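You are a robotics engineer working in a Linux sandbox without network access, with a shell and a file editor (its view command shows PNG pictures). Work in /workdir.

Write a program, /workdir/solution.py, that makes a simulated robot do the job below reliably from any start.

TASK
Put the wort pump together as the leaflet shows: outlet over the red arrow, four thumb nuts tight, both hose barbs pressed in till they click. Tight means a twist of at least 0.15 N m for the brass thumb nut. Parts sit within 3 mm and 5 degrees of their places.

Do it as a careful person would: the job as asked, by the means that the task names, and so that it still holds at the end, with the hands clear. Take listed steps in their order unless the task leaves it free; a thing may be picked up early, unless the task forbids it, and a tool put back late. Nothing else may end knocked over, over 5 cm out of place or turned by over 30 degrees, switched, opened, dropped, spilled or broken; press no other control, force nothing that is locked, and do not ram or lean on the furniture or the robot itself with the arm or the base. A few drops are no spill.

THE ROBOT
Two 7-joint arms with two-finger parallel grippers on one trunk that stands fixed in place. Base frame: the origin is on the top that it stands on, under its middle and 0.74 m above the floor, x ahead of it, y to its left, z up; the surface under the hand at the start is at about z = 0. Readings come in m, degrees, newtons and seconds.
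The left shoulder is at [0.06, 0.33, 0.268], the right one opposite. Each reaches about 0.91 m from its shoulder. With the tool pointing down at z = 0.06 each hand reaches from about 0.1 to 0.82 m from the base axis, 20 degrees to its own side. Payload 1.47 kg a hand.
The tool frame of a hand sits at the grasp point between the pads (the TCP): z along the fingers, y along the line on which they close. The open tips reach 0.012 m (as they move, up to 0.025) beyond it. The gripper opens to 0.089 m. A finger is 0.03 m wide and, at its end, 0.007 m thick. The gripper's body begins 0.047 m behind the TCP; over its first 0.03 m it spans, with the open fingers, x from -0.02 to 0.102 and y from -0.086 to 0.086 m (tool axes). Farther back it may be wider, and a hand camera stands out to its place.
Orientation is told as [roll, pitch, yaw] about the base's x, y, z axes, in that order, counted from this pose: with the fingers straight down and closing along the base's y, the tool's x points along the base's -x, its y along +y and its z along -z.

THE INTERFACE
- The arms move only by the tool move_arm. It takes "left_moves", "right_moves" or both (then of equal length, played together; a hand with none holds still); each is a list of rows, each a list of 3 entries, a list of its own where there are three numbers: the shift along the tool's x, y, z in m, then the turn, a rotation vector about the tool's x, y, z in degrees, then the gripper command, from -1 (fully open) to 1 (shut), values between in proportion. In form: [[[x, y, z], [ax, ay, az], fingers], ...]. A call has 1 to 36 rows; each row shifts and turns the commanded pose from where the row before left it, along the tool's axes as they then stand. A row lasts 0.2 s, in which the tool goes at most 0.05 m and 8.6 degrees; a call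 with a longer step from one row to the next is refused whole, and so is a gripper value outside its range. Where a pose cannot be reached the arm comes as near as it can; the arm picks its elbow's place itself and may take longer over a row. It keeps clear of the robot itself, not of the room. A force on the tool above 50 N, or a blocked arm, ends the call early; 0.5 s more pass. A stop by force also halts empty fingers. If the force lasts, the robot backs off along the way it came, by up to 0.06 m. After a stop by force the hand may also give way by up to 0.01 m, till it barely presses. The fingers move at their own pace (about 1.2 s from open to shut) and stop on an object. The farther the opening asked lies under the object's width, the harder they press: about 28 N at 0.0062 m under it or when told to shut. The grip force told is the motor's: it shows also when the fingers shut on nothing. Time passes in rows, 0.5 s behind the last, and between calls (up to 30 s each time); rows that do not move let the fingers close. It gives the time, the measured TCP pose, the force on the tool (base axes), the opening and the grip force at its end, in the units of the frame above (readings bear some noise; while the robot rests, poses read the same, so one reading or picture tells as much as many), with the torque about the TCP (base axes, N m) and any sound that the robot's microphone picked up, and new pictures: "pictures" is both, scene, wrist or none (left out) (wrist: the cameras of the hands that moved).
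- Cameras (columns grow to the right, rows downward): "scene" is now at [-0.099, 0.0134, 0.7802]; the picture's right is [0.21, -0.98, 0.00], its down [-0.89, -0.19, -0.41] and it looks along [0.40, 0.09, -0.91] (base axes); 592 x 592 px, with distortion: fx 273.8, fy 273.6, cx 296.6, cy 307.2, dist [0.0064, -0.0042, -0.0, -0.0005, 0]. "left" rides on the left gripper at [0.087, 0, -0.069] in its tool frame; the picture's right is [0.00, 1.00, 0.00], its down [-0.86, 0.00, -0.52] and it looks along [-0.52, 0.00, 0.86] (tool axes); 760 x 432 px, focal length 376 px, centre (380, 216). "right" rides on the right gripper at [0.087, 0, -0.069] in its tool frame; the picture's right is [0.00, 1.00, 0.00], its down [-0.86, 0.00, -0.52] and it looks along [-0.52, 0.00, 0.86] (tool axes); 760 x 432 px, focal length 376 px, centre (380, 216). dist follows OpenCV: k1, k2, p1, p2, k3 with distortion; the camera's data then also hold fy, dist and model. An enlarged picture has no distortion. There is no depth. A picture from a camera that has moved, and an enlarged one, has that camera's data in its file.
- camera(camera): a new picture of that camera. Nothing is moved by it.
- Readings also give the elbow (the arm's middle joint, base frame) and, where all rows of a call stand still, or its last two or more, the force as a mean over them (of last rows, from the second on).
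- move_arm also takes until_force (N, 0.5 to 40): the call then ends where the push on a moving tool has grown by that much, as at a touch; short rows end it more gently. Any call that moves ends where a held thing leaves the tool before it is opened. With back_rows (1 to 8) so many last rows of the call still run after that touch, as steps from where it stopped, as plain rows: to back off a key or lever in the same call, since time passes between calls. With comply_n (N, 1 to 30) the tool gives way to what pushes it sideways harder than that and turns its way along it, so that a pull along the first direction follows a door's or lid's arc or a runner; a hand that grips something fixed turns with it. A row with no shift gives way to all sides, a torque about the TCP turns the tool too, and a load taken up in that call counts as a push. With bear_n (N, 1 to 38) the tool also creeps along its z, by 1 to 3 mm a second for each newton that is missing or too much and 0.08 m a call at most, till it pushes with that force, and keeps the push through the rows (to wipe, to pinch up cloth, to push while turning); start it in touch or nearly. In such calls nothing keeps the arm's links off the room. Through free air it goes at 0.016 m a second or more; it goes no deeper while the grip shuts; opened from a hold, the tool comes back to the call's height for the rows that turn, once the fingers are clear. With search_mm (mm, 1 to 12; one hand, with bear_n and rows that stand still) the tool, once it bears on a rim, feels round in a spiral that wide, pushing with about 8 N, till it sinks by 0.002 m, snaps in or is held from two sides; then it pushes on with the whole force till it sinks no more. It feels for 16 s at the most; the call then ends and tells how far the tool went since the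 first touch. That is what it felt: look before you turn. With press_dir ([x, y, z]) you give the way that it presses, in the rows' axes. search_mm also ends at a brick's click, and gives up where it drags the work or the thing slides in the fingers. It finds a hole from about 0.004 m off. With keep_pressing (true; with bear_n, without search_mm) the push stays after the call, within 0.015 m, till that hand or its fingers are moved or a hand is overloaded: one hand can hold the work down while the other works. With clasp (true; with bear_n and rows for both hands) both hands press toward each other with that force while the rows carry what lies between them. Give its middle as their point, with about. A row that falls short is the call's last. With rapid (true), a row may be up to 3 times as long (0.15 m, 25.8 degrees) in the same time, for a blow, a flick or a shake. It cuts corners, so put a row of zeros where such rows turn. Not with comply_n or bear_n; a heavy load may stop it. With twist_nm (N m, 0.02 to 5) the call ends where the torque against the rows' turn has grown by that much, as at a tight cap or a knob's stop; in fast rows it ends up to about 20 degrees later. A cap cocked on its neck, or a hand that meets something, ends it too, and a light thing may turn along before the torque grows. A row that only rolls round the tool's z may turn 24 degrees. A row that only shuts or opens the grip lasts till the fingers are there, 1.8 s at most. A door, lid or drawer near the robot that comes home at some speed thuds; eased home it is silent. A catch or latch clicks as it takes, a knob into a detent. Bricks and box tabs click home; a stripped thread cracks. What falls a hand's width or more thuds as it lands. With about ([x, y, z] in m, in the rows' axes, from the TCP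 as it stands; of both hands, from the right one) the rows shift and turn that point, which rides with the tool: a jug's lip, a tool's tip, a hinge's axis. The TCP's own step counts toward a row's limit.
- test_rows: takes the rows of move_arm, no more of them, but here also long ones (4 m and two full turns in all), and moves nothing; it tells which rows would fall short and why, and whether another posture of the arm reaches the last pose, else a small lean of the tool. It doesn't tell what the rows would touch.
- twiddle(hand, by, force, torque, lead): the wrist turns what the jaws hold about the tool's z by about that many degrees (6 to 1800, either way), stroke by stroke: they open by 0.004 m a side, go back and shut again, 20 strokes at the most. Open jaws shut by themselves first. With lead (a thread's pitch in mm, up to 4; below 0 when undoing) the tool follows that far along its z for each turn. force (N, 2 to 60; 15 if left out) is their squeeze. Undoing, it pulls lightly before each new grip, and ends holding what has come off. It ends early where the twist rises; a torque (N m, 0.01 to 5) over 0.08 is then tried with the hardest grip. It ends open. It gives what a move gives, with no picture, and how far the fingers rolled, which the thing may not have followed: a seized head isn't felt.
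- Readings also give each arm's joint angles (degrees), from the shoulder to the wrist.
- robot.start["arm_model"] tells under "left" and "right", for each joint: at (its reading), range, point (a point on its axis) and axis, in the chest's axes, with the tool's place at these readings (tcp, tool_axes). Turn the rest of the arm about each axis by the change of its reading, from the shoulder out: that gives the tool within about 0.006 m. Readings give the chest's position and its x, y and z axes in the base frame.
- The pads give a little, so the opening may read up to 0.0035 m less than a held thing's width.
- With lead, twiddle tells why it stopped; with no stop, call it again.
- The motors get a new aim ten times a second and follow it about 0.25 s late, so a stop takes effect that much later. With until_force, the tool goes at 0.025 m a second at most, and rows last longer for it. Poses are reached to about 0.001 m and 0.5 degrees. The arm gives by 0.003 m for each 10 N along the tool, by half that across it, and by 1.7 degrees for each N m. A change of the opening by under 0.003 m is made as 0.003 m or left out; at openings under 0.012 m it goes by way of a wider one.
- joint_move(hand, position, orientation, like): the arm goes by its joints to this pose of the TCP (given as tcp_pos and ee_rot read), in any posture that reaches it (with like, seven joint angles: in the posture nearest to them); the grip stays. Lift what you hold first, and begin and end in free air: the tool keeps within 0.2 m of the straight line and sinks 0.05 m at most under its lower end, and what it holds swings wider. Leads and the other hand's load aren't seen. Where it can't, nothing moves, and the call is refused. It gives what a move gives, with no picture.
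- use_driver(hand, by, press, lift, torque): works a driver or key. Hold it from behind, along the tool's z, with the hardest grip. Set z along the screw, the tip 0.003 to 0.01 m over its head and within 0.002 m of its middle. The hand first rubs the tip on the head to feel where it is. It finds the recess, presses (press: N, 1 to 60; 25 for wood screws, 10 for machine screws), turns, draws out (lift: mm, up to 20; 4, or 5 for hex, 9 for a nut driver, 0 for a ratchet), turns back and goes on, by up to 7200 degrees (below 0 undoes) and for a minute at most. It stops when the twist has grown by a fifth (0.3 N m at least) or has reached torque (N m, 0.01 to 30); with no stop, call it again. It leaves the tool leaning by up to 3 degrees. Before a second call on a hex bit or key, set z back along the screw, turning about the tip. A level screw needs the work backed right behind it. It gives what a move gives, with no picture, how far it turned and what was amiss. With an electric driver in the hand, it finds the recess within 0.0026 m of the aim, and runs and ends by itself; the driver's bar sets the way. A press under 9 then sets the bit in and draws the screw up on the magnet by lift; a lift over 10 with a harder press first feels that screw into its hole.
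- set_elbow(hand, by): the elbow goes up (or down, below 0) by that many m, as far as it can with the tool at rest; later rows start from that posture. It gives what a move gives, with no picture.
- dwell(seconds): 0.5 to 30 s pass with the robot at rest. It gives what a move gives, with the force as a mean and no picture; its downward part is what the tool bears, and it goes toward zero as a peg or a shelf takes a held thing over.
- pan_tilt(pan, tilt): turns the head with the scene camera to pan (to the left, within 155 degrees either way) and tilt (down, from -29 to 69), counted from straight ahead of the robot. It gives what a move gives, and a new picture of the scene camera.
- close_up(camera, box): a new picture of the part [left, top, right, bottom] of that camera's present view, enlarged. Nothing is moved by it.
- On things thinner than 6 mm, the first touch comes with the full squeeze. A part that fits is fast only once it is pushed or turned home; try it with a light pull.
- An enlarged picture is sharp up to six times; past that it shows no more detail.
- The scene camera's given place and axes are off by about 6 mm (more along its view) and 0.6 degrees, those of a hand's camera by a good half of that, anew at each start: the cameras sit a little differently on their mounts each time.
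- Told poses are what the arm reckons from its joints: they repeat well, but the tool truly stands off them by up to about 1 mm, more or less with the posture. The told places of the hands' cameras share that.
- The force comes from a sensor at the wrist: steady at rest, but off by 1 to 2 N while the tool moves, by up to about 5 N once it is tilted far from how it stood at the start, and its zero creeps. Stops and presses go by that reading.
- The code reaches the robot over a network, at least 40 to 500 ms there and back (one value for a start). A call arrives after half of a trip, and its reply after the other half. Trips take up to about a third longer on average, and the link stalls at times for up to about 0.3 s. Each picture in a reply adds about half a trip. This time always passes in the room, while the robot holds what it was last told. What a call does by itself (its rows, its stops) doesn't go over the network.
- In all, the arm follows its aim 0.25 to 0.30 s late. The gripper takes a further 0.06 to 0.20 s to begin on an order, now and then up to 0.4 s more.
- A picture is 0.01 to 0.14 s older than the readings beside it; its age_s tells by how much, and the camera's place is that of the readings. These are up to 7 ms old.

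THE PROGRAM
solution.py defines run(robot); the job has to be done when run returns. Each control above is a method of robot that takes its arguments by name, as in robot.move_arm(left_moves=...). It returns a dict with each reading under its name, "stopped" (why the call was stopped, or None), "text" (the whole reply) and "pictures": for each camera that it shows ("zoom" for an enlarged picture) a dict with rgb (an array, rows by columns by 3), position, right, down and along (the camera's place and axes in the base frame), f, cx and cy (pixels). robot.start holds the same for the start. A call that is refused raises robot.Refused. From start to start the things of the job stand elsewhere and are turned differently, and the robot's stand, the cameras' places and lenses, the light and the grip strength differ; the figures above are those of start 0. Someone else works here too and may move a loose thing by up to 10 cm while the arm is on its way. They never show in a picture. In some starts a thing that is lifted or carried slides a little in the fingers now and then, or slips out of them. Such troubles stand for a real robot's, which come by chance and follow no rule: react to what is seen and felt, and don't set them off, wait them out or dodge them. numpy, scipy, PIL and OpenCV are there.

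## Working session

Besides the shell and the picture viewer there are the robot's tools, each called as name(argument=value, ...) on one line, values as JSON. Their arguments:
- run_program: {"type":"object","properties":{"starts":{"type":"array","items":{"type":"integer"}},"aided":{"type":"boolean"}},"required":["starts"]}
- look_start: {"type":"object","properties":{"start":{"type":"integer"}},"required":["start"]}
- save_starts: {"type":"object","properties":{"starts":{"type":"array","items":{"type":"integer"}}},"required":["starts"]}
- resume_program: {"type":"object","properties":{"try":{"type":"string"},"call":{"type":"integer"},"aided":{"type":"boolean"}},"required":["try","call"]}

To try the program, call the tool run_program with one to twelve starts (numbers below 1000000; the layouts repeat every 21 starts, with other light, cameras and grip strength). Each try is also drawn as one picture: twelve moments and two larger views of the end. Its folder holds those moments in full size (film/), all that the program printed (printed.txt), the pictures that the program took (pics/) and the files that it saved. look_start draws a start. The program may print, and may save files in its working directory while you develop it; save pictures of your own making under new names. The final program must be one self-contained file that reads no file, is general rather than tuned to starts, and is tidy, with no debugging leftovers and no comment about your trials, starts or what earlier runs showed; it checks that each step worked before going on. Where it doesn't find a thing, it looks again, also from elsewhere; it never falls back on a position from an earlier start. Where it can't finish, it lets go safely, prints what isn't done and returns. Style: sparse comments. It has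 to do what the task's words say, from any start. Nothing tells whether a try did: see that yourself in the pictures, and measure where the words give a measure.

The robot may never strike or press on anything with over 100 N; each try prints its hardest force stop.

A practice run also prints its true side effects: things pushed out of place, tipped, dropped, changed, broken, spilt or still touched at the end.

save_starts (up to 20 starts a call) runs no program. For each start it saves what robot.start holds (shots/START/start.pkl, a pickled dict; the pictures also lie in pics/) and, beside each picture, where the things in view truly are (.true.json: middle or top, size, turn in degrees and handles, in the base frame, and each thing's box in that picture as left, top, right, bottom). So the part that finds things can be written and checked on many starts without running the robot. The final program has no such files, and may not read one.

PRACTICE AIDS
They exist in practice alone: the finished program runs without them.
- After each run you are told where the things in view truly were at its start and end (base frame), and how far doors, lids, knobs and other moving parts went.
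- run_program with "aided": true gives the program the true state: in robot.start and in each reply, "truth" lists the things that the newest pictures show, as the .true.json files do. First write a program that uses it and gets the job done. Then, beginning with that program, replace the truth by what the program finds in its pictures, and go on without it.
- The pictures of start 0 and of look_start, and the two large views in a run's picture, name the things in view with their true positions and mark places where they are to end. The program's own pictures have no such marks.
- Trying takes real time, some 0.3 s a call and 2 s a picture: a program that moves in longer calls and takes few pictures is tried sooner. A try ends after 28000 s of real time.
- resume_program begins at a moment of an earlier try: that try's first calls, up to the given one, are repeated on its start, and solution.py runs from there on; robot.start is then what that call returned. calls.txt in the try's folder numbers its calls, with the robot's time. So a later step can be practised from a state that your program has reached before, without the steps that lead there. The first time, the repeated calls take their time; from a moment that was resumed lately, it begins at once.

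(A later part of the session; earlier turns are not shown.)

```bash
cd /workdir && cat src/10_kin.py src/20_shapes.py
```

```text
import numpy as np
import cv2
from scipy.sparse.csgraph import dijkstra
from scipy.spatial.transform import Rotation

HANDS = ("left", "right")
UP = np.array([0.0, 0.0, 1.0])
FINGERS_DOWN = np.diag([-1.0, 1.0, -1.0])
CAMERA_AT = np.array([0.087, 0.0, -0.069])
CAMERA_LOOK = np.array([-0.5183, 0.0, 0.8552])
FULL_OPEN = 0.089


# ---------------------------------------------------------------- geometry

def unit(v):
    v = np.asarray(v, float)
    return v / np.maximum(np.linalg.norm(v, axis=-1, keepdims=True), 1e-12)


def wrap(degrees, period=360.0):
    return (degrees + period / 2) % period - period / 2


def turn(axis, degrees):
    return Rotation.from_rotvec(np.radians(degrees) * unit(axis)).as_matrix()


def yawed(degrees):
    c, s = np.cos(np.radians(degrees)), np.sin(np.radians(degrees))
    return np.array([[c, -s, 0], [s, c, 0], [0, 0, 1.0]])


def heading(v):
    return float(np.degrees(np.arctan2(v[1], v[0])))


def frame(R=np.eye(3), p=(0, 0, 0)):
    T = np.eye(4)
    T[:3, :3], T[:3, 3] = R, p
    return T


def shifted(T, by):
    return frame(T[:3, :3], T[:3, 3] + by)


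def apply(T, points):
    return np.asarray(points, float) @ T[:3, :3].T + T[:3, 3]


def inverse(T):
    return frame(T[:3, :3].T, -T[:3, :3].T @ T[:3, 3])


def angle_between(A, B):
    return float(np.degrees(np.arccos(np.clip((np.trace(A[:3, :3].T @ B[:3, :3]) - 1) / 2, -1, 1))))


def tool_axes(yaw, lean=0.0):
    """Fingers down; a positive lean lifts the camera's side of the hand."""
    return yawed(yaw) @ FINGERS_DOWN @ turn((0, 1, 0), lean)


def tip_reach(width):
    """How far the finger tips stand out beyond the TCP at this opening."""
    return float(np.sqrt(0.055 ** 2 - (width / 2 - 0.0085) ** 2) - 0.0295)


# ---------------------------------------------------------------- kinematics

class Arm:
    """Batched forward and inverse kinematics from the robot's own arm model."""

    def __init__(self, model, chest):
        self.at = np.array(model["at"], float)
        self.low, self.high = np.array(model["range"], float).T
        self.points = np.array(model["point"], float) + chest
        self.axes = unit(model["axis"])
        u, _, vt = np.linalg.svd(np.array(model["tool_axes"], float).T)
        self.tool = frame(u @ vt, np.array(model["tcp"]) + chest)
        self.base = self.points[0] * [1, 1, 0]
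        self.sense = np.sign(self.axes[0, 2])
        self.cross = np.array([np.cross(np.eye(3), a) for a in self.axes])

    def forward(self, q):
        """Joint points, joint axes and tool frames for joint angles of shape (n, 7)."""
        delta = np.radians(np.atleast_2d(q) - self.at)
        n = len(delta)
        R, t = np.tile(np.eye(3), (n, 1, 1)), np.zeros((n, 3))
        points, axes = np.empty((n, 7, 3)), np.empty((n, 7, 3))
        for i, K in enumerate(self.cross):
            points[:, i], axes[:, i] = R @ self.points[i] + t, R @ self.axes[i]
            a = delta[:, i, None, None]
            R = R @ (np.eye(3) + np.sin(a) * K + (1 - np.cos(a)) * (K @ K))
            t = points[:, i] - R @ self.points[i]
        T = np.tile(np.eye(4), (n, 1, 1))
        T[:, :3, :3], T[:, :3, 3] = R @ self.tool[:3, :3], R @ self.tool[:3, 3] + t
        return points, axes, T

    def solve(self, goals, q, locked=None, rounds=25):
        """Joint angles near q for each goal frame, and which of them reach it."""
        q = np.array(q, float)
        live = np.arange(len(q))
        reached = np.zeros(len(q), bool)
        for _ in range(rounds):
            points, axes, T = self.forward(q[live])
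            spin = Rotation.from_matrix(goals[live, :3, :3] @ T[:, :3, :3].transpose(0, 2, 1)).as_rotvec()
            error = np.hstack([goals[live, :3, 3] - T[:, :3, 3], 0.3 * spin])
            size = np.linalg.norm(error, axis=1)
            J = np.concatenate([np.cross(axes, T[:, None, :3, 3] - points), 0.3 * axes], 2)
            if locked is not None:
                J[:, locked] = 0
            damping = (1e-5 + 0.05 * size ** 2)[:, None, None] * np.eye(6)
            step = np.degrees(J @ np.linalg.solve(J.transpose(0, 2, 1) @ J + damping, error[..., None]))[..., 0]
            step *= np.minimum(1, 25 / (np.abs(step).max(1, keepdims=True) + 1e-9))
            q[live] = np.clip(q[live] + step, self.low + 1, self.high - 1)
            reached[live] = size < 3e-4
            live = live[size >= 3e-4]
            if not len(live):
                break
        return q, reached

    def postures(self, goals, swivels):
        """Elbow-up solutions for each goal and each swivel of the upper arm: (goal index, angles)."""
        index = np.repeat(np.arange(len(goals)), len(swivels))
        goals = np.asarray(goals)[index]
        wrist = goals[:, :3, 3] - 0.247 * goals[:, :3, 2] - self.base
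        reach = np.hypot(wrist[:, 0], wrist[:, 1])
        q = np.zeros((len(goals), 7))
        q[:, 2] = np.tile(swivels, len(goals) // len(swivels))
        q[:, 0] = self.sense * np.degrees(np.arctan2(wrist[:, 1], wrist[:, 0])) - 0.8 * q[:, 2]
        q[:, 1] = np.interp(reach, (0.2, 0.45, 0.7), (-35, 5, 55))
        q[:, 3] = np.interp(reach, (0.2, 0.45, 0.7), (160, 125, 55))
        q[:, 5] = 180 - q[:, 3] - q[:, 1]
        q = np.clip(q, self.low + 1, self.high - 1)
        _, axes, T = self.forward(q)
        sine = (np.cross(T[:, :3, 1], goals[:, :3, 1]) * axes[:, 6]).sum(1)
        q[:, 6] = np.degrees(np.arctan2(sine, (T[:, :3, 1] * goals[:, :3, 1]).sum(1)))
        q, reached = self.solve(goals, q, locked=2)
        return index[reached], q[reached]


# ---------------------------------------------------------------- shapes

class Solid:
    """A box, or a cylinder about its own z, given by a frame and half sizes."""

    def __init__(self, T, half, cylinder=False, margin=0.0):
        self.T, self.half, self.cylinder, self.margin = T, np.asarray(half, float), cylinder, margin

    def at(self, T, margin=0.0):
        return Solid(T @ self.T, self.half, self.cylinder, self.margin + margin)

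    def local(self, points):
        return (points - self.T[:3, 3]) @ self.T[:3, :3]

    def distance(self, points):
        p = self.local(points)
        x, y, z = p[..., 0], p[..., 1], np.abs(p[..., 2]) - self.half[2]
        if self.cylinder:
            x = np.hypot(x, y) - self.half[0]
            y = np.minimum(x, 0)
        else:
            x, y = np.abs(x) - self.half[0], np.abs(y) - self.half[1]
        outside = np.sqrt(np.maximum(x, 0) ** 2 + np.maximum(y, 0) ** 2 + np.maximum(z, 0) ** 2)
        return outside + np.minimum(np.maximum(np.maximum(x, y), z), 0) - self.margin

    def hides(self, eye, points):
        """Which of the points this solid hides from the eye."""
        half = self.half + self.margin - np.minimum(0.0002, 0.4 * self.half)
        start = self.local(eye)
        ray = self.local(points) - start + 1e-12
        near, far = (-half - start) / ray, (half - start) / ray
        enter, leave = np.minimum(near, far), np.maximum(near, far)
        if self.cylinder:
            a, b = (ray[:, :2] ** 2).sum(1), ray[:, :2] @ start[:2]
            square = b * b - a * (start[:2] @ start[:2] - half[0] ** 2)
            root = np.sqrt(np.maximum(square, 0))
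            enter[:, 0], leave[:, 0] = (-b - root) / a, (-b + root) / a
        return np.maximum(enter.max(1), 0) < np.minimum(leave.min(1), 1)


def box(low, high, margin=0.0):
    low, high = np.array(low, float), np.array(high, float)
    return Solid(frame(p=(low + high) / 2), (high - low) / 2, margin=margin)


def post(radius, bottom, top, x=0.0, y=0.0, margin=0.0):
    return Solid(frame(p=(x, y, (bottom + top) / 2)), (radius, radius, (top - bottom) / 2), True, margin)


class Shape:
    """A part's solids and the edges that show in a picture. Sizes are given in mm."""

    def __init__(self, height, radius, symmetry=0):
        self.height, self.radius, self.symmetry = height / 1000, radius / 1000, symmetry
        self.solids, self.cones = [], []
        self.points, self.tangents = np.zeros((0, 3)), np.zeros((0, 3))
        self.spacing = float(np.clip(radius / 9, 1.2, 5))

    def _add(self, points, tangents):
        self.points = np.vstack([self.points, np.array(points) / 1000])
        self.tangents = np.vstack([self.tangents, tangents])
        return self

    def rings(self, *circles, x=0, y=0):
        for r, z in circles:
            a = np.linspace(0, 2 * np.pi, max(14, int(2 * np.pi * r / self.spacing)), endpoint=False)
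            self._add(np.c_[x + r * np.cos(a), y + r * np.sin(a), z + 0 * a], np.c_[-np.sin(a), np.cos(a), 0 * a])
        return self

    def lathe(self, *profile, x=0, y=0, edges=True):
        for (r0, z0), (r1, z1) in zip(profile, profile[1:]):
            if z1 > z0:
                self.solids.append(post(*np.array([min(r0, r1), z0, z1, x, y]) / 1000))
            if edges and z1 > z0 + 2:
                self.cones.append((x, y, r0, z0, r1, z1))
        return self.rings(*profile, x=x, y=y) if edges else self

    def slab(self, x0, x1, y0, y1, z0, z1, edges=True):
        self.solids.append(box(np.array([x0, y0, z0]) / 1000, np.array([x1, y1, z1]) / 1000))
        corners = np.array([(x0, y0), (x1, y0), (x1, y1), (x0, y1), (x0, y0)], float)
        for z in (z0, z1) if edges else ():
            for a, b in zip(corners, corners[1:]):
                t = np.linspace(0.04, 0.96, int(np.linalg.norm(b - a) / self.spacing))[:, None]
                self._add(np.c_[a + t * (b - a), z + 0 * t], np.tile([*unit(b - a), 0], (len(t), 1)))
        return self

    def bolt_holes(self, *circles):
        for x, y in STUDS_MM:
            self.rings(*circles, x=x, y=y)
        return self

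    def edges(self, T, eye, blockers=()):
        """Points and tangents, in the part's frame, of the edges that the eye sees."""
        local_eye = apply(inverse(T), eye)
        points, tangents = [self.points], [self.tangents]
        for x, y, r0, z0, r1, z1 in self.cones:
            towards = local_eye[:2] * 1000 - (x, y)
            spread = np.arccos(min(1, r0 / max(np.linalg.norm(towards), 1e-6)))
            t = np.linspace(0.1, 0.9, max(2, int((z1 - z0) / self.spacing)))[:, None]
            for a in np.arctan2(towards[1], towards[0]) + np.array([spread, -spread]):
                p, q = (np.array([x + r * np.cos(a), y + r * np.sin(a), z]) for r, z in ((r0, z0), (r1, z1)))
                points.append((p + t * (q - p)) / 1000)
                tangents.append(np.tile(unit(q - p), (len(t), 1)))
        points, tangents = np.vstack(points), np.vstack(tangents)
        seen = ~hidden(self.solids, local_eye, points)
        points, tangents = points[seen], tangents[seen]
        seen = ~hidden(blockers, eye, apply(T, points))
        return points[seen], tangents[seen]


def hidden(solids, eye, points):
    result = np.zeros(len(points), bool)
    for solid in solids:
        result |= solid.hides(eye, points)
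    return result


STUDS_MM = ((34, 34), (-34, -34), (34, -34), (-34, 34))


def build_shapes():
    motor = (Shape(131, 60, 360).slab(-75, 75, -60, 60, 0, 8).lathe((37, 8), (37, 78), edges=False)
             .slab(-44, 44, -44, 44, 78, 88).rings((18.8, 88)))
    for x, y in STUDS_MM:
        motor.lathe((3, 88), (3, 130), (2, 131), x=x, y=y)
    barb = Shape(45, 14).lathe((5.5, 0), (6.3, 1), (6.3, 12), (10, 12), (11, 13), (11, 23), (10, 24), (6.5, 24),
                               (5, 31), (6.5, 31), (5, 38), (6.5, 38), (4.9, 45))
    return {
        "motor": motor,
        "board": Shape(28, 110, 360).slab(-100, 100, -85, 85, 0, 28)
        .rings((7.5, 28), x=-70, y=55).rings((7.5, 28), y=55),
        "housing": Shape(50, 40, 360).lathe((18, 0), (18, 22), edges=False).slab(-44, 44, -44, 44, 22, 28)
        .bolt_holes((3.7, 28)).lathe((29, 28), (29, 40), (24.6, 40), (24.6, 46)).rings((21.5, 46))
        .slab(29, 52, -6.5, 6.5, 26, 39, edges=False).lathe((11, 24), (11, 49.7), x=62).rings((6.9, 49.8), x=62),
        "shaft": Shape(48, 9).lathe((3.4, 0), (4, 0.6), (4, 47.4), (3.4, 48)),
        "washer": Shape(5, 11).lathe((10.5, 0), (11, 0.5), (11, 4.5), (10.5, 5))
        .rings((5.1, 5), (5.1, 0)),
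        "impeller": Shape(23, 20).lathe((13, 0), (13, 13), (20, 13), (20, 15), (8, 15), (8, 23))
        .rings((4.6, 22.8), (4.6, 0.2)),
        "seal": Shape(6, 29).lathe((29, 0.4), (29, 5.6)).rings((25.2, 5.7)),
        "sleeve": Shape(18, 9).lathe((6.4, 0), (6.9, 0.5), (6.9, 17.5), (6.4, 18)).rings((4, 18), (4, 0)),
        "cover": Shape(28, 40, 90).slab(-44, 44, -44, 44, 0, 8).bolt_holes((3.7, 8))
        .lathe((12, 8), (12, 27.6)).rings((6.9, 27.7)),
        "nut": Shape(16, 11).lathe((8, 0), (8, 4), (10.3, 4), (11.2, 4.9), (11.2, 15.2), (10.3, 16))
        .rings((3.8, 16), (3.8, 0)),
        "red barb": barb,
        "blue barb": barb,
    }


SHAPES = build_shapes()


class Part:
    def __init__(self, kind, T):
        self.kind, self.T = kind, T
        self.shape = SHAPES[kind]
        self.fitted = False

    @property
    def middle(self):
        return apply(self.T, (0, 0, self.shape.height / 2))

    def solids(self, margin=0.0):
        return [solid.at(self.T, margin) for solid in self.shape.solids]
```

```bash
cd /workdir && cat src/30_space.py src/40_vision.py
```

```text
# ---------------------------------------------------------------- free space

BENCH = (0.85, 1.2)
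LEAFLET_WIDTH, LEAFLET_SLANT, LEAFLET_LEAN = 0.42, 0.30, 25.0
TABLE = box((-3, -3, -1), (3, 3, 0))
CAMERA_MAST = [post(0.056, 0, 0.07, margin=0.004), box((-0.13, -0.03, 0.07), (0.07, 0.03, 0.112), 0.003),
               Solid(frame(turn((0, 1, 0), -13), (-0.085, 0, 0.45)), (0.034, 0.018, 0.37), margin=0.004),
               box((-0.2, -0.08, 0.72), (-0.05, 0.08, 0.9))]


def hand_balls(width):
    """Balls (x, y, z, radius) in the tool frame that fill the gripper and its camera."""
    h, tip = width / 2, tip_reach(width)
    balls = [(0, 0, -0.14, 0.042), (0.093, 0, -0.086, 0.023), (0.06, 0, -0.105, 0.014)]
    for s in (1, -1):
        balls += [(x, s * (h + 0.0035), tip - z, 0.004)
                  for x in (-0.011, -0.004, 0.004, 0.011) for z in (0.004, 0.012)]
        balls += [(x, s * (h + 0.008), tip - z, 0.009) for x in (-0.008, 0.008) for z in (0.026, 0.039)]
        balls += [(x, s * (h + 0.011), tip - 0.055, 0.013) for x in (-0.006, 0.006)]
        balls += [(0, s * (0.045 + 0.65 * h), -0.06, 0.013), (0, s * 0.026, -0.076, 0.031),
                  (0, s * 0.018, -0.11, 0.038)]
    return np.array(balls)


def placed_balls(tools, balls):
    tools = np.asarray(tools)
    return np.einsum("nij,mj->nmi", tools[:, :3, :3], balls[:, :3]) + tools[:, None, :3, 3]


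def link_balls(arm, q):
    """Centres (n, m, 3) and radii of balls along the links, the column and upper arm first; and the tool frames."""
    points, axes, tools = arm.forward(q)
    shoulder, upper, elbow, wrist, flange = (points[:, i] for i in (0, 2, 3, 4, 6))
    fore = wrist + axes[:, 4] * ((elbow - wrist) * axes[:, 4]).sum(1, keepdims=True)
    knuckle = flange - 0.097 * tools[:, :3, 2]
    bulge = 0.07 * arm.sense * axes[:, 1]
    balls = [(shoulder * (1, 1, k), r) for k, r in ((0.0, 0.064), (0.25, 0.054), (0.5, 0.054), (0.75, 0.054))]
    balls += [(shoulder, 0.058), (shoulder + bulge, 0.062)]
    balls += [(shoulder + (upper - shoulder) * k + bulge * b, 0.056) for k, b in ((0.3, 0.95), (0.5, 0.25), (0.75, 0))]
    balls += [(elbow + s * 0.045 * axes[:, 3], 0.056) for s in (1, -1)]
    balls += [(fore + (wrist - fore) * k, 0.05) for k in (0.05, 0.25, 0.45, 0.65, 0.83)]
    balls += [(wrist + s * 0.025 * axes[:, 5], 0.048) for s in (1, -1)]
    balls += [(knuckle, 0.048), ((knuckle + flange) / 2, 0.042)]
    return np.stack([b[0] for b in balls], 1), np.array([b[1] for b in balls]), tools


def gap_to_solids(centres, radii, solids):
    """Least gap between each row of balls and any of the solids."""
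    gap = np.full(len(centres), 0.2)
    flat = centres.reshape(-1, 3)
    floor = (centres[..., 2] - radii).min(0)
    for solid in solids:
        top = solid.T[2, 3] + np.abs(solid.T[2, :3]) @ solid.half + solid.margin
        near = floor < top + 0.06
        if len(flat) and near.any():
            gap = np.minimum(gap, (solid.distance(centres[:, near]) - radii[near]).min(1))
    return gap


def gap_between(centres, radii, others, other_radii):
    square = ((centres ** 2).sum(-1)[:, :, None] + (others ** 2).sum(-1)[:, None, :]
              - 2 * centres @ others.transpose(0, 2, 1))
    return (np.sqrt(np.maximum(square, 0)) - radii[:, None] - other_radii).min((1, 2))


def arm_balls(arm, q, balls):
    links, radii, tools = link_balls(arm, q)
    return np.hstack([links, placed_balls(tools, balls)]), np.r_[radii, balls[:, 3]]


def arm_gaps(arm, q, balls, solids, other):
    """For each posture, the least gap of the links and of the hand to the solids, the other arm and itself."""
    links, radii, tools = link_balls(arm, q)
    hand = placed_balls(tools, balls)
    link_gap = np.minimum(gap_to_solids(links[:, 4:], radii[4:], solids),
                          gap_between(links[:, 4:], radii[4:], *other))
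    link_gap = np.minimum(link_gap, gap_between(links[:, -4:], radii[-4:], links[:, :7], radii[:7]) + 0.012)
    hand_gap = np.minimum(gap_to_solids(hand, balls[:, 3], solids), gap_between(hand, balls[:, 3], *other))
    return link_gap, np.minimum(hand_gap, gap_between(hand, balls[:, 3], links[:, :9], radii[:9]))


def find_route(arm, start, goal, gaps, wanted=0.025):
    """Postures that lead from start to goal by straight joint moves with room to spare, or None."""
    ends = np.array([start, goal], float)
    end_gaps = gaps(ends)

    def passable(a, b):
        q = np.linspace(a, b, max(3, int(np.abs(b - a).max() / 3) + 2))
        away = np.abs(q[:, None] - ends).max(2)
        need = np.minimum(wanted, (np.minimum(end_gaps, wanted) - 0.004 + 0.0007 * away).min(1))
        return bool((gaps(q) >= need).all())

    if passable(*ends):
        return [ends[1]]
    rng = np.random.default_rng(1)
    tools = arm.forward(ends)[2]
    offsets = np.c_[rng.normal(0, 0.06, (40, 2)), rng.uniform(0.02, 0.25, 40)]
    goals = np.array([shifted(tools[i % 2], d) for i, d in enumerate(offsets)])
    near, reached = arm.solve(goals, ends[np.arange(40) % 2])
    free = ends[0] + rng.uniform(-0.2, 1.2, (260, 7)) * (ends[1] - ends[0])
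    free[:, 0] += rng.normal(0, 25, 260)
    free[:, 1], free[:, 3] = rng.uniform(-60, 15, 260), rng.uniform(85, 150, 260)
    free[:, 4] *= 0.5
    free[:, 5] = 180 - free[:, 1] - free[:, 3]
    nodes = np.clip(np.vstack([near[reached], free]), arm.low + 3, arm.high - 3)
    nodes = np.vstack([ends, nodes[gaps(nodes) > min(wanted, end_gaps.min() + 0.01)][:140]])
    length = np.linalg.norm((nodes[:, None] - nodes) * (1, 1, 0.6, 1, 0.5, 0.5, 0.3), axis=2) + 25
    checked = set()
    for _ in range(400):
        total, before = dijkstra(length, indices=0, return_predecessors=True)
        if not np.isfinite(total[1]):
            break
        path = [1]
        while path[0]:
            path.insert(0, before[path[0]])
        for a, b in zip(path, path[1:]):
            if (a, b) not in checked and not passable(nodes[a], nodes[b]):
                length[a, b] = length[b, a] = np.inf
                break
            checked.add((a, b))
        else:
            return list(nodes[path[1:]])
    return None


# ---------------------------------------------------------------- pictures

BENCH_GREEN = np.array([-0.21, -0.22], np.float32)


class View:
    """A picture with its camera."""

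    def __init__(self, picture, mount=np.eye(4)):
        self.rgb = np.ascontiguousarray(picture["rgb"][..., :3])
        u, _, vt = np.linalg.svd(np.stack([picture[k] for k in ("right", "down", "along")], 1))
        self.T = frame(u @ vt, picture["position"]) @ mount
        self.eye = self.T[:3, 3]
        self.f = float(picture["f"])
        self.centre = np.array([picture["cx"], picture["cy"]], float) - 0.5
        self.size = np.array(self.rgb.shape[1::-1])
        self.smooth = cv2.GaussianBlur(np.log(self.rgb.astype(np.float32) + 25), (0, 0), 0.9)
        self.grain = float(np.median(np.linalg.norm(np.diff(self.smooth[::4], axis=1), axis=2)))
        self.fields = {}

    def project(self, points):
        q = (np.asarray(points) - self.eye) @ self.T[:3, :3]
        return self.centre + self.f * q[..., :2] / np.maximum(q[..., 2:], 1e-3)

    def hit(self, pixels, z):
        """Where the rays through these pixels meet the level plane at height z."""
        q = (np.asarray(pixels, float) - self.centre) / self.f
        rays = np.concatenate([q, np.ones_like(q[..., :1])], -1) @ self.T[:3, :3].T
        return self.eye + rays * (z - self.eye[2]) / np.minimum(rays[..., 2:], -1e-3)

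    def contains(self, pixels, border=3):
        return ((pixels >= border) & (pixels < self.size - 1 - border)).all(-1)

    def scale(self, point):
        """Pixels per metre at this point."""
        return self.f / max((point - self.eye) @ self.T[:3, 2], 0.02)

    def outline(self, T, points, tangents):
        pixels = self.project(apply(T, points))
        along = unit(self.project(apply(T, points + 1e-4 * tangents)) - pixels)
        return pixels, along[:, ::-1] * (1, -1)

    def nearest_edges(self, pixels, normals, radius):
        """The likeliest edge along each normal, with a weight from 0 to 1."""
        t = np.arange(-radius - 1, radius + 1.01, 0.5)
        grid = (pixels[:, None] + t[:, None] * normals[:, None]).astype(np.float32)
        strip = cv2.remap(self.smooth, grid[..., 0], grid[..., 1], cv2.INTER_CUBIC, borderMode=cv2.BORDER_REPLICATE)
        slope = np.linalg.norm(strip[:, 2:] - strip[:, :-2], axis=2)
        before, middle, after, t = slope[:, :-2], slope[:, 1:-1], slope[:, 2:], t[2:-2]
        peaks = (middle >= before) & (middle >= after)
        best = np.arange(len(pixels)), np.argmax(peaks * np.sqrt(middle) * np.exp(-(t / radius) ** 2), 1)
        a, b, c = before[best], middle[best], after[best]
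        offset = t[best[1]] + 0.25 * np.clip((a - c) / (a - 2 * b + c - 1e-9), -2, 2)
        weight = np.clip((b - 1.5 * self.grain - 0.008) / 0.05, 0, 1) * peaks[best] * self.contains(pixels)
        return pixels + offset[:, None] * normals, weight

    def field(self, step):
        """Edge strength times the doubled edge angle, as complex numbers, at one pixel for each step."""
        if step not in self.fields:
            small = cv2.resize(self.smooth, None, fx=1 / step, fy=1 / step, interpolation=cv2.INTER_AREA)
            gradient = cv2.Sobel(small, -1, 1, 0, scale=1 / 8) + 1j * cv2.Sobel(small, -1, 0, 1, scale=1 / 8)
            doubled = (gradient ** 2).sum(2)
            doubled /= np.abs(doubled) + (0.035 + 1.5 * self.grain) ** 2
            self.fields[step] = doubled.astype(np.complex64)
        return self.fields[step]


def align(view, shape, T, reach, blockers=(), plane=UP):
    """Slide the shape by up to reach within a plane to where its edges match best: (match, frame)."""
    middle = apply(T, (0, 0, shape.height / 2))
    scale = view.scale(middle)
    step = int(np.clip(round(scale * max(shape.radius / 40, 0.0005)), 1, 8))
    pixels, normals = view.outline(T, *shape.edges(T, view.eye, blockers))
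    inside = view.contains(pixels)
    if inside.sum() < max(20, 0.55 * len(pixels)):
        return 0.0, T
    r = int(reach * scale / step) + 1
    field = np.pad(view.field(step), r + 1)
    cells = np.round((pixels[inside] + 0.5) / step - 0.5).astype(int) + 1
    total = np.zeros((2 * r + 1, 2 * r + 1), np.complex64)
    for (u, v), n in zip(cells, ((normals[inside] @ (1, -1j)) ** 2).astype(np.complex64)):
        total += n * field[v:v + 2 * r + 1, u:u + 2 * r + 1]
    v, u = np.unravel_index(np.argmax(total.real), total.shape)
    ray = view.T[:3, :3] @ [*(view.project(middle) + step * np.array([u - r, v - r]) - view.centre) / view.f, 1]
    moved = view.eye + ray * ((middle - view.eye) @ plane) / (ray @ plane)
    return float(total.real[v, u] / (0.5 * (len(cells) + len(pixels)))), shifted(T, moved - middle)


def adjust(shape, views, place, spread, radii, blockers=()):
    """Parameters x, of the given spread, for which the frames place(x) lay the shape on the views' edges.

    Also gives the share of the shape's edges that were found."""
    spread = np.asarray(spread, float)
    free = np.flatnonzero(spread)
    x, share = np.zeros(len(spread)), 0.0
    for radius in radii:
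        matches = []
        for view, T in zip(views, place(x)):
            points, tangents = shape.edges(T, view.eye, blockers)
            pixels, normals = view.outline(T, points, tangents)
            inside = view.contains(pixels)
            if inside.sum() < 15:
                return x, 0.0
            hits, weight = view.nearest_edges(pixels[inside], normals[inside], radius)
            matches.append((points[inside], normals[inside], hits, weight))
        weight = np.concatenate([m[3] for m in matches])

        def misses(y):
            return np.concatenate([((view.project(apply(T, points)) - hits) * normals).sum(1)
                                   for view, T, (points, normals, hits, _) in zip(views, place(y), matches)])

        miss = misses(x)
        J = np.stack([(misses(x + 0.01 * spread * (np.arange(len(x)) == i)) - miss) * 100 for i in free], 1)
        step = np.zeros(len(free))
        for softness in (2, 1.4, 1, 1):
            w = weight / (1 + ((miss + J @ step) / (softness * max(0.6, radius / 4))) ** 2) / 4
            step = np.linalg.solve(J.T @ (w[:, None] * J) + np.eye(len(free)),
                                   -J.T @ (w * miss) - x[free] / spread[free])
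        x[free] += step * spread[free]
        share = float(np.mean(weight * (np.abs(miss + J @ step) < 1.1)))
    return x, share


def nudged(T, x, axes=np.eye(3), pivot=(0, 0, 0)):
    """The frame shifted by x[:3] and turned by x[3:] degrees about its pivot, both along the given axes."""
    R = Rotation.from_rotvec(np.radians(axes @ x[3:6])).as_matrix()
    about = apply(T, pivot)
    return frame(R @ T[:3, :3], about + R @ (T[:3, 3] - about) + axes @ x[:3])


def fit(view, shape, T, spread, blockers=(), axes=np.eye(3), reach=0.0015):
    """Refine a frame on one view: (share of edges found, frame)."""
    pivot = (0, 0, shape.height / 2)
    first = max(3.0, reach * view.scale(T[:3, 3]))
    radii = [first, first] + [max(2.5, first / k) for k in (1.6, 2.5, 4)] + [2]
    x, share = adjust(shape, [view], lambda y: [nudged(T, y, axes, pivot)], spread, radii, blockers)
    return share, nudged(T, x, axes, pivot)


def chroma(rgb):
    """Red and blue against green, as logarithms, with the camera's colour cast taken out by the bench's green."""
    logs = np.log(cv2.GaussianBlur(rgb.astype(np.float32), (0, 0), 1.0) + 6)
    colour = logs[..., ::2] - logs[..., 1:2]
    sample, bench = colour[::4, ::4].reshape(-1, 2), BENCH_GREEN
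    for window in (0.15, 0.1, 0.07):
        near = sample[np.linalg.norm(sample - bench, axis=1) < window]
        if len(near) > 200:
            bench = np.median(near, 0)
    return colour - bench + BENCH_GREEN


def greenness(rgb):
    colour = chroma(rgb)
    return (colour.sum(2) < 0.6 * BENCH_GREEN.sum()) & (colour.max(2) < -0.06)


def from_above(views, cell=0.005, extent=1.2):
    """Table points on a grid, and for each whether a view shows green there (1), something else (0) or nothing."""
    ticks = np.arange(-extent, extent, cell)
    grid = np.stack([*np.meshgrid(ticks, ticks, indexing="ij"), np.zeros((len(ticks),) * 2)], -1)
    green = np.full(grid.shape[:2], np.nan)
    for view in views:
        pixels = view.project(grid)
        inside = view.contains(pixels)
        u, v = np.round(pixels[inside]).astype(int).T
        green[inside] = np.fmax(green[inside], greenness(view.rgb)[v, u])
    return grid, green


def find_bench(view):
    """The bench's frame: origin in the middle of its edge at the wall, x toward the wall."""
    grid, green = from_above([view])
    mask = cv2.morphologyEx((green == 1).astype(np.uint8), cv2.MORPH_OPEN, np.ones((4, 4), np.uint8))
    _, labels, stats, centres = cv2.connectedComponentsWithStats(mask)
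    main = 1 + np.argmax(stats[1:, 4])
    keep = [i for i in range(1, len(stats))
            if stats[i, 4] > 40 and np.linalg.norm(centres[i] - centres[main]) < 150]
    points = grid[np.isin(labels, keep)][::3]
    best = None
    for yaw in np.arange(-90, 90, 0.5):
        local = points @ yawed(yaw)
        low, high = np.percentile(local[:, :2], (0.1, 99.9), axis=0)
        cost = np.maximum(high - low - BENCH, 0).sum() * 3 + (high - low).sum()
        if best is None or cost < best[0]:
            best = cost, frame(yawed(yaw), yawed(yaw) @ (high[0], (low[1] + high[1]) / 2, 0))
    return best[1]


def find_leaflet(view, bench):
    """The leaflet's frame: origin in the middle of its foot, z up along its face, x into it."""
    green = cv2.GaussianBlur(greenness(view.rgb).astype(np.float32), (0, 0), 0.8)
    half, lean = LEAFLET_WIDTH / 2, turn((0, 1, 0), LEAFLET_LEAN)
    along, up = np.linspace(-half, half, 40), np.linspace(0.01, 0.14, 10)
    rim = np.vstack([np.c_[0 * along, along, 0 * along], np.c_[0 * up, 0 * up + half, up],
                     np.c_[0 * up, 0 * up - half, up]])
    outward = np.repeat([(0, 0, -1), (0, 1, 0), (0, -1, 0)], (40, 10, 10), 0) * 0.007
    offsets = np.stack(np.meshgrid(np.arange(-0.36, -0.1, 0.005), np.arange(-0.4, 0.4, 0.005), [0.0]), -1)
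    offsets = apply(bench, offsets.reshape(-1, 3))
    best = None
    for yaw in np.arange(-16, 17, 2):
        R = bench[:3, :3] @ yawed(yaw) @ lean
        score = 0
        for sign in (1, -1):
            pixels = view.project(offsets[:, None] + (rim + sign * outward) @ R.T).astype(np.float32)
            score = score + sign * cv2.remap(green, pixels[..., 0], pixels[..., 1], cv2.INTER_LINEAR).sum(1)
        if best is None or score.max() > best[0]:
            best = score.max(), frame(R, offsets[np.argmax(score)])
    return best[1]
```

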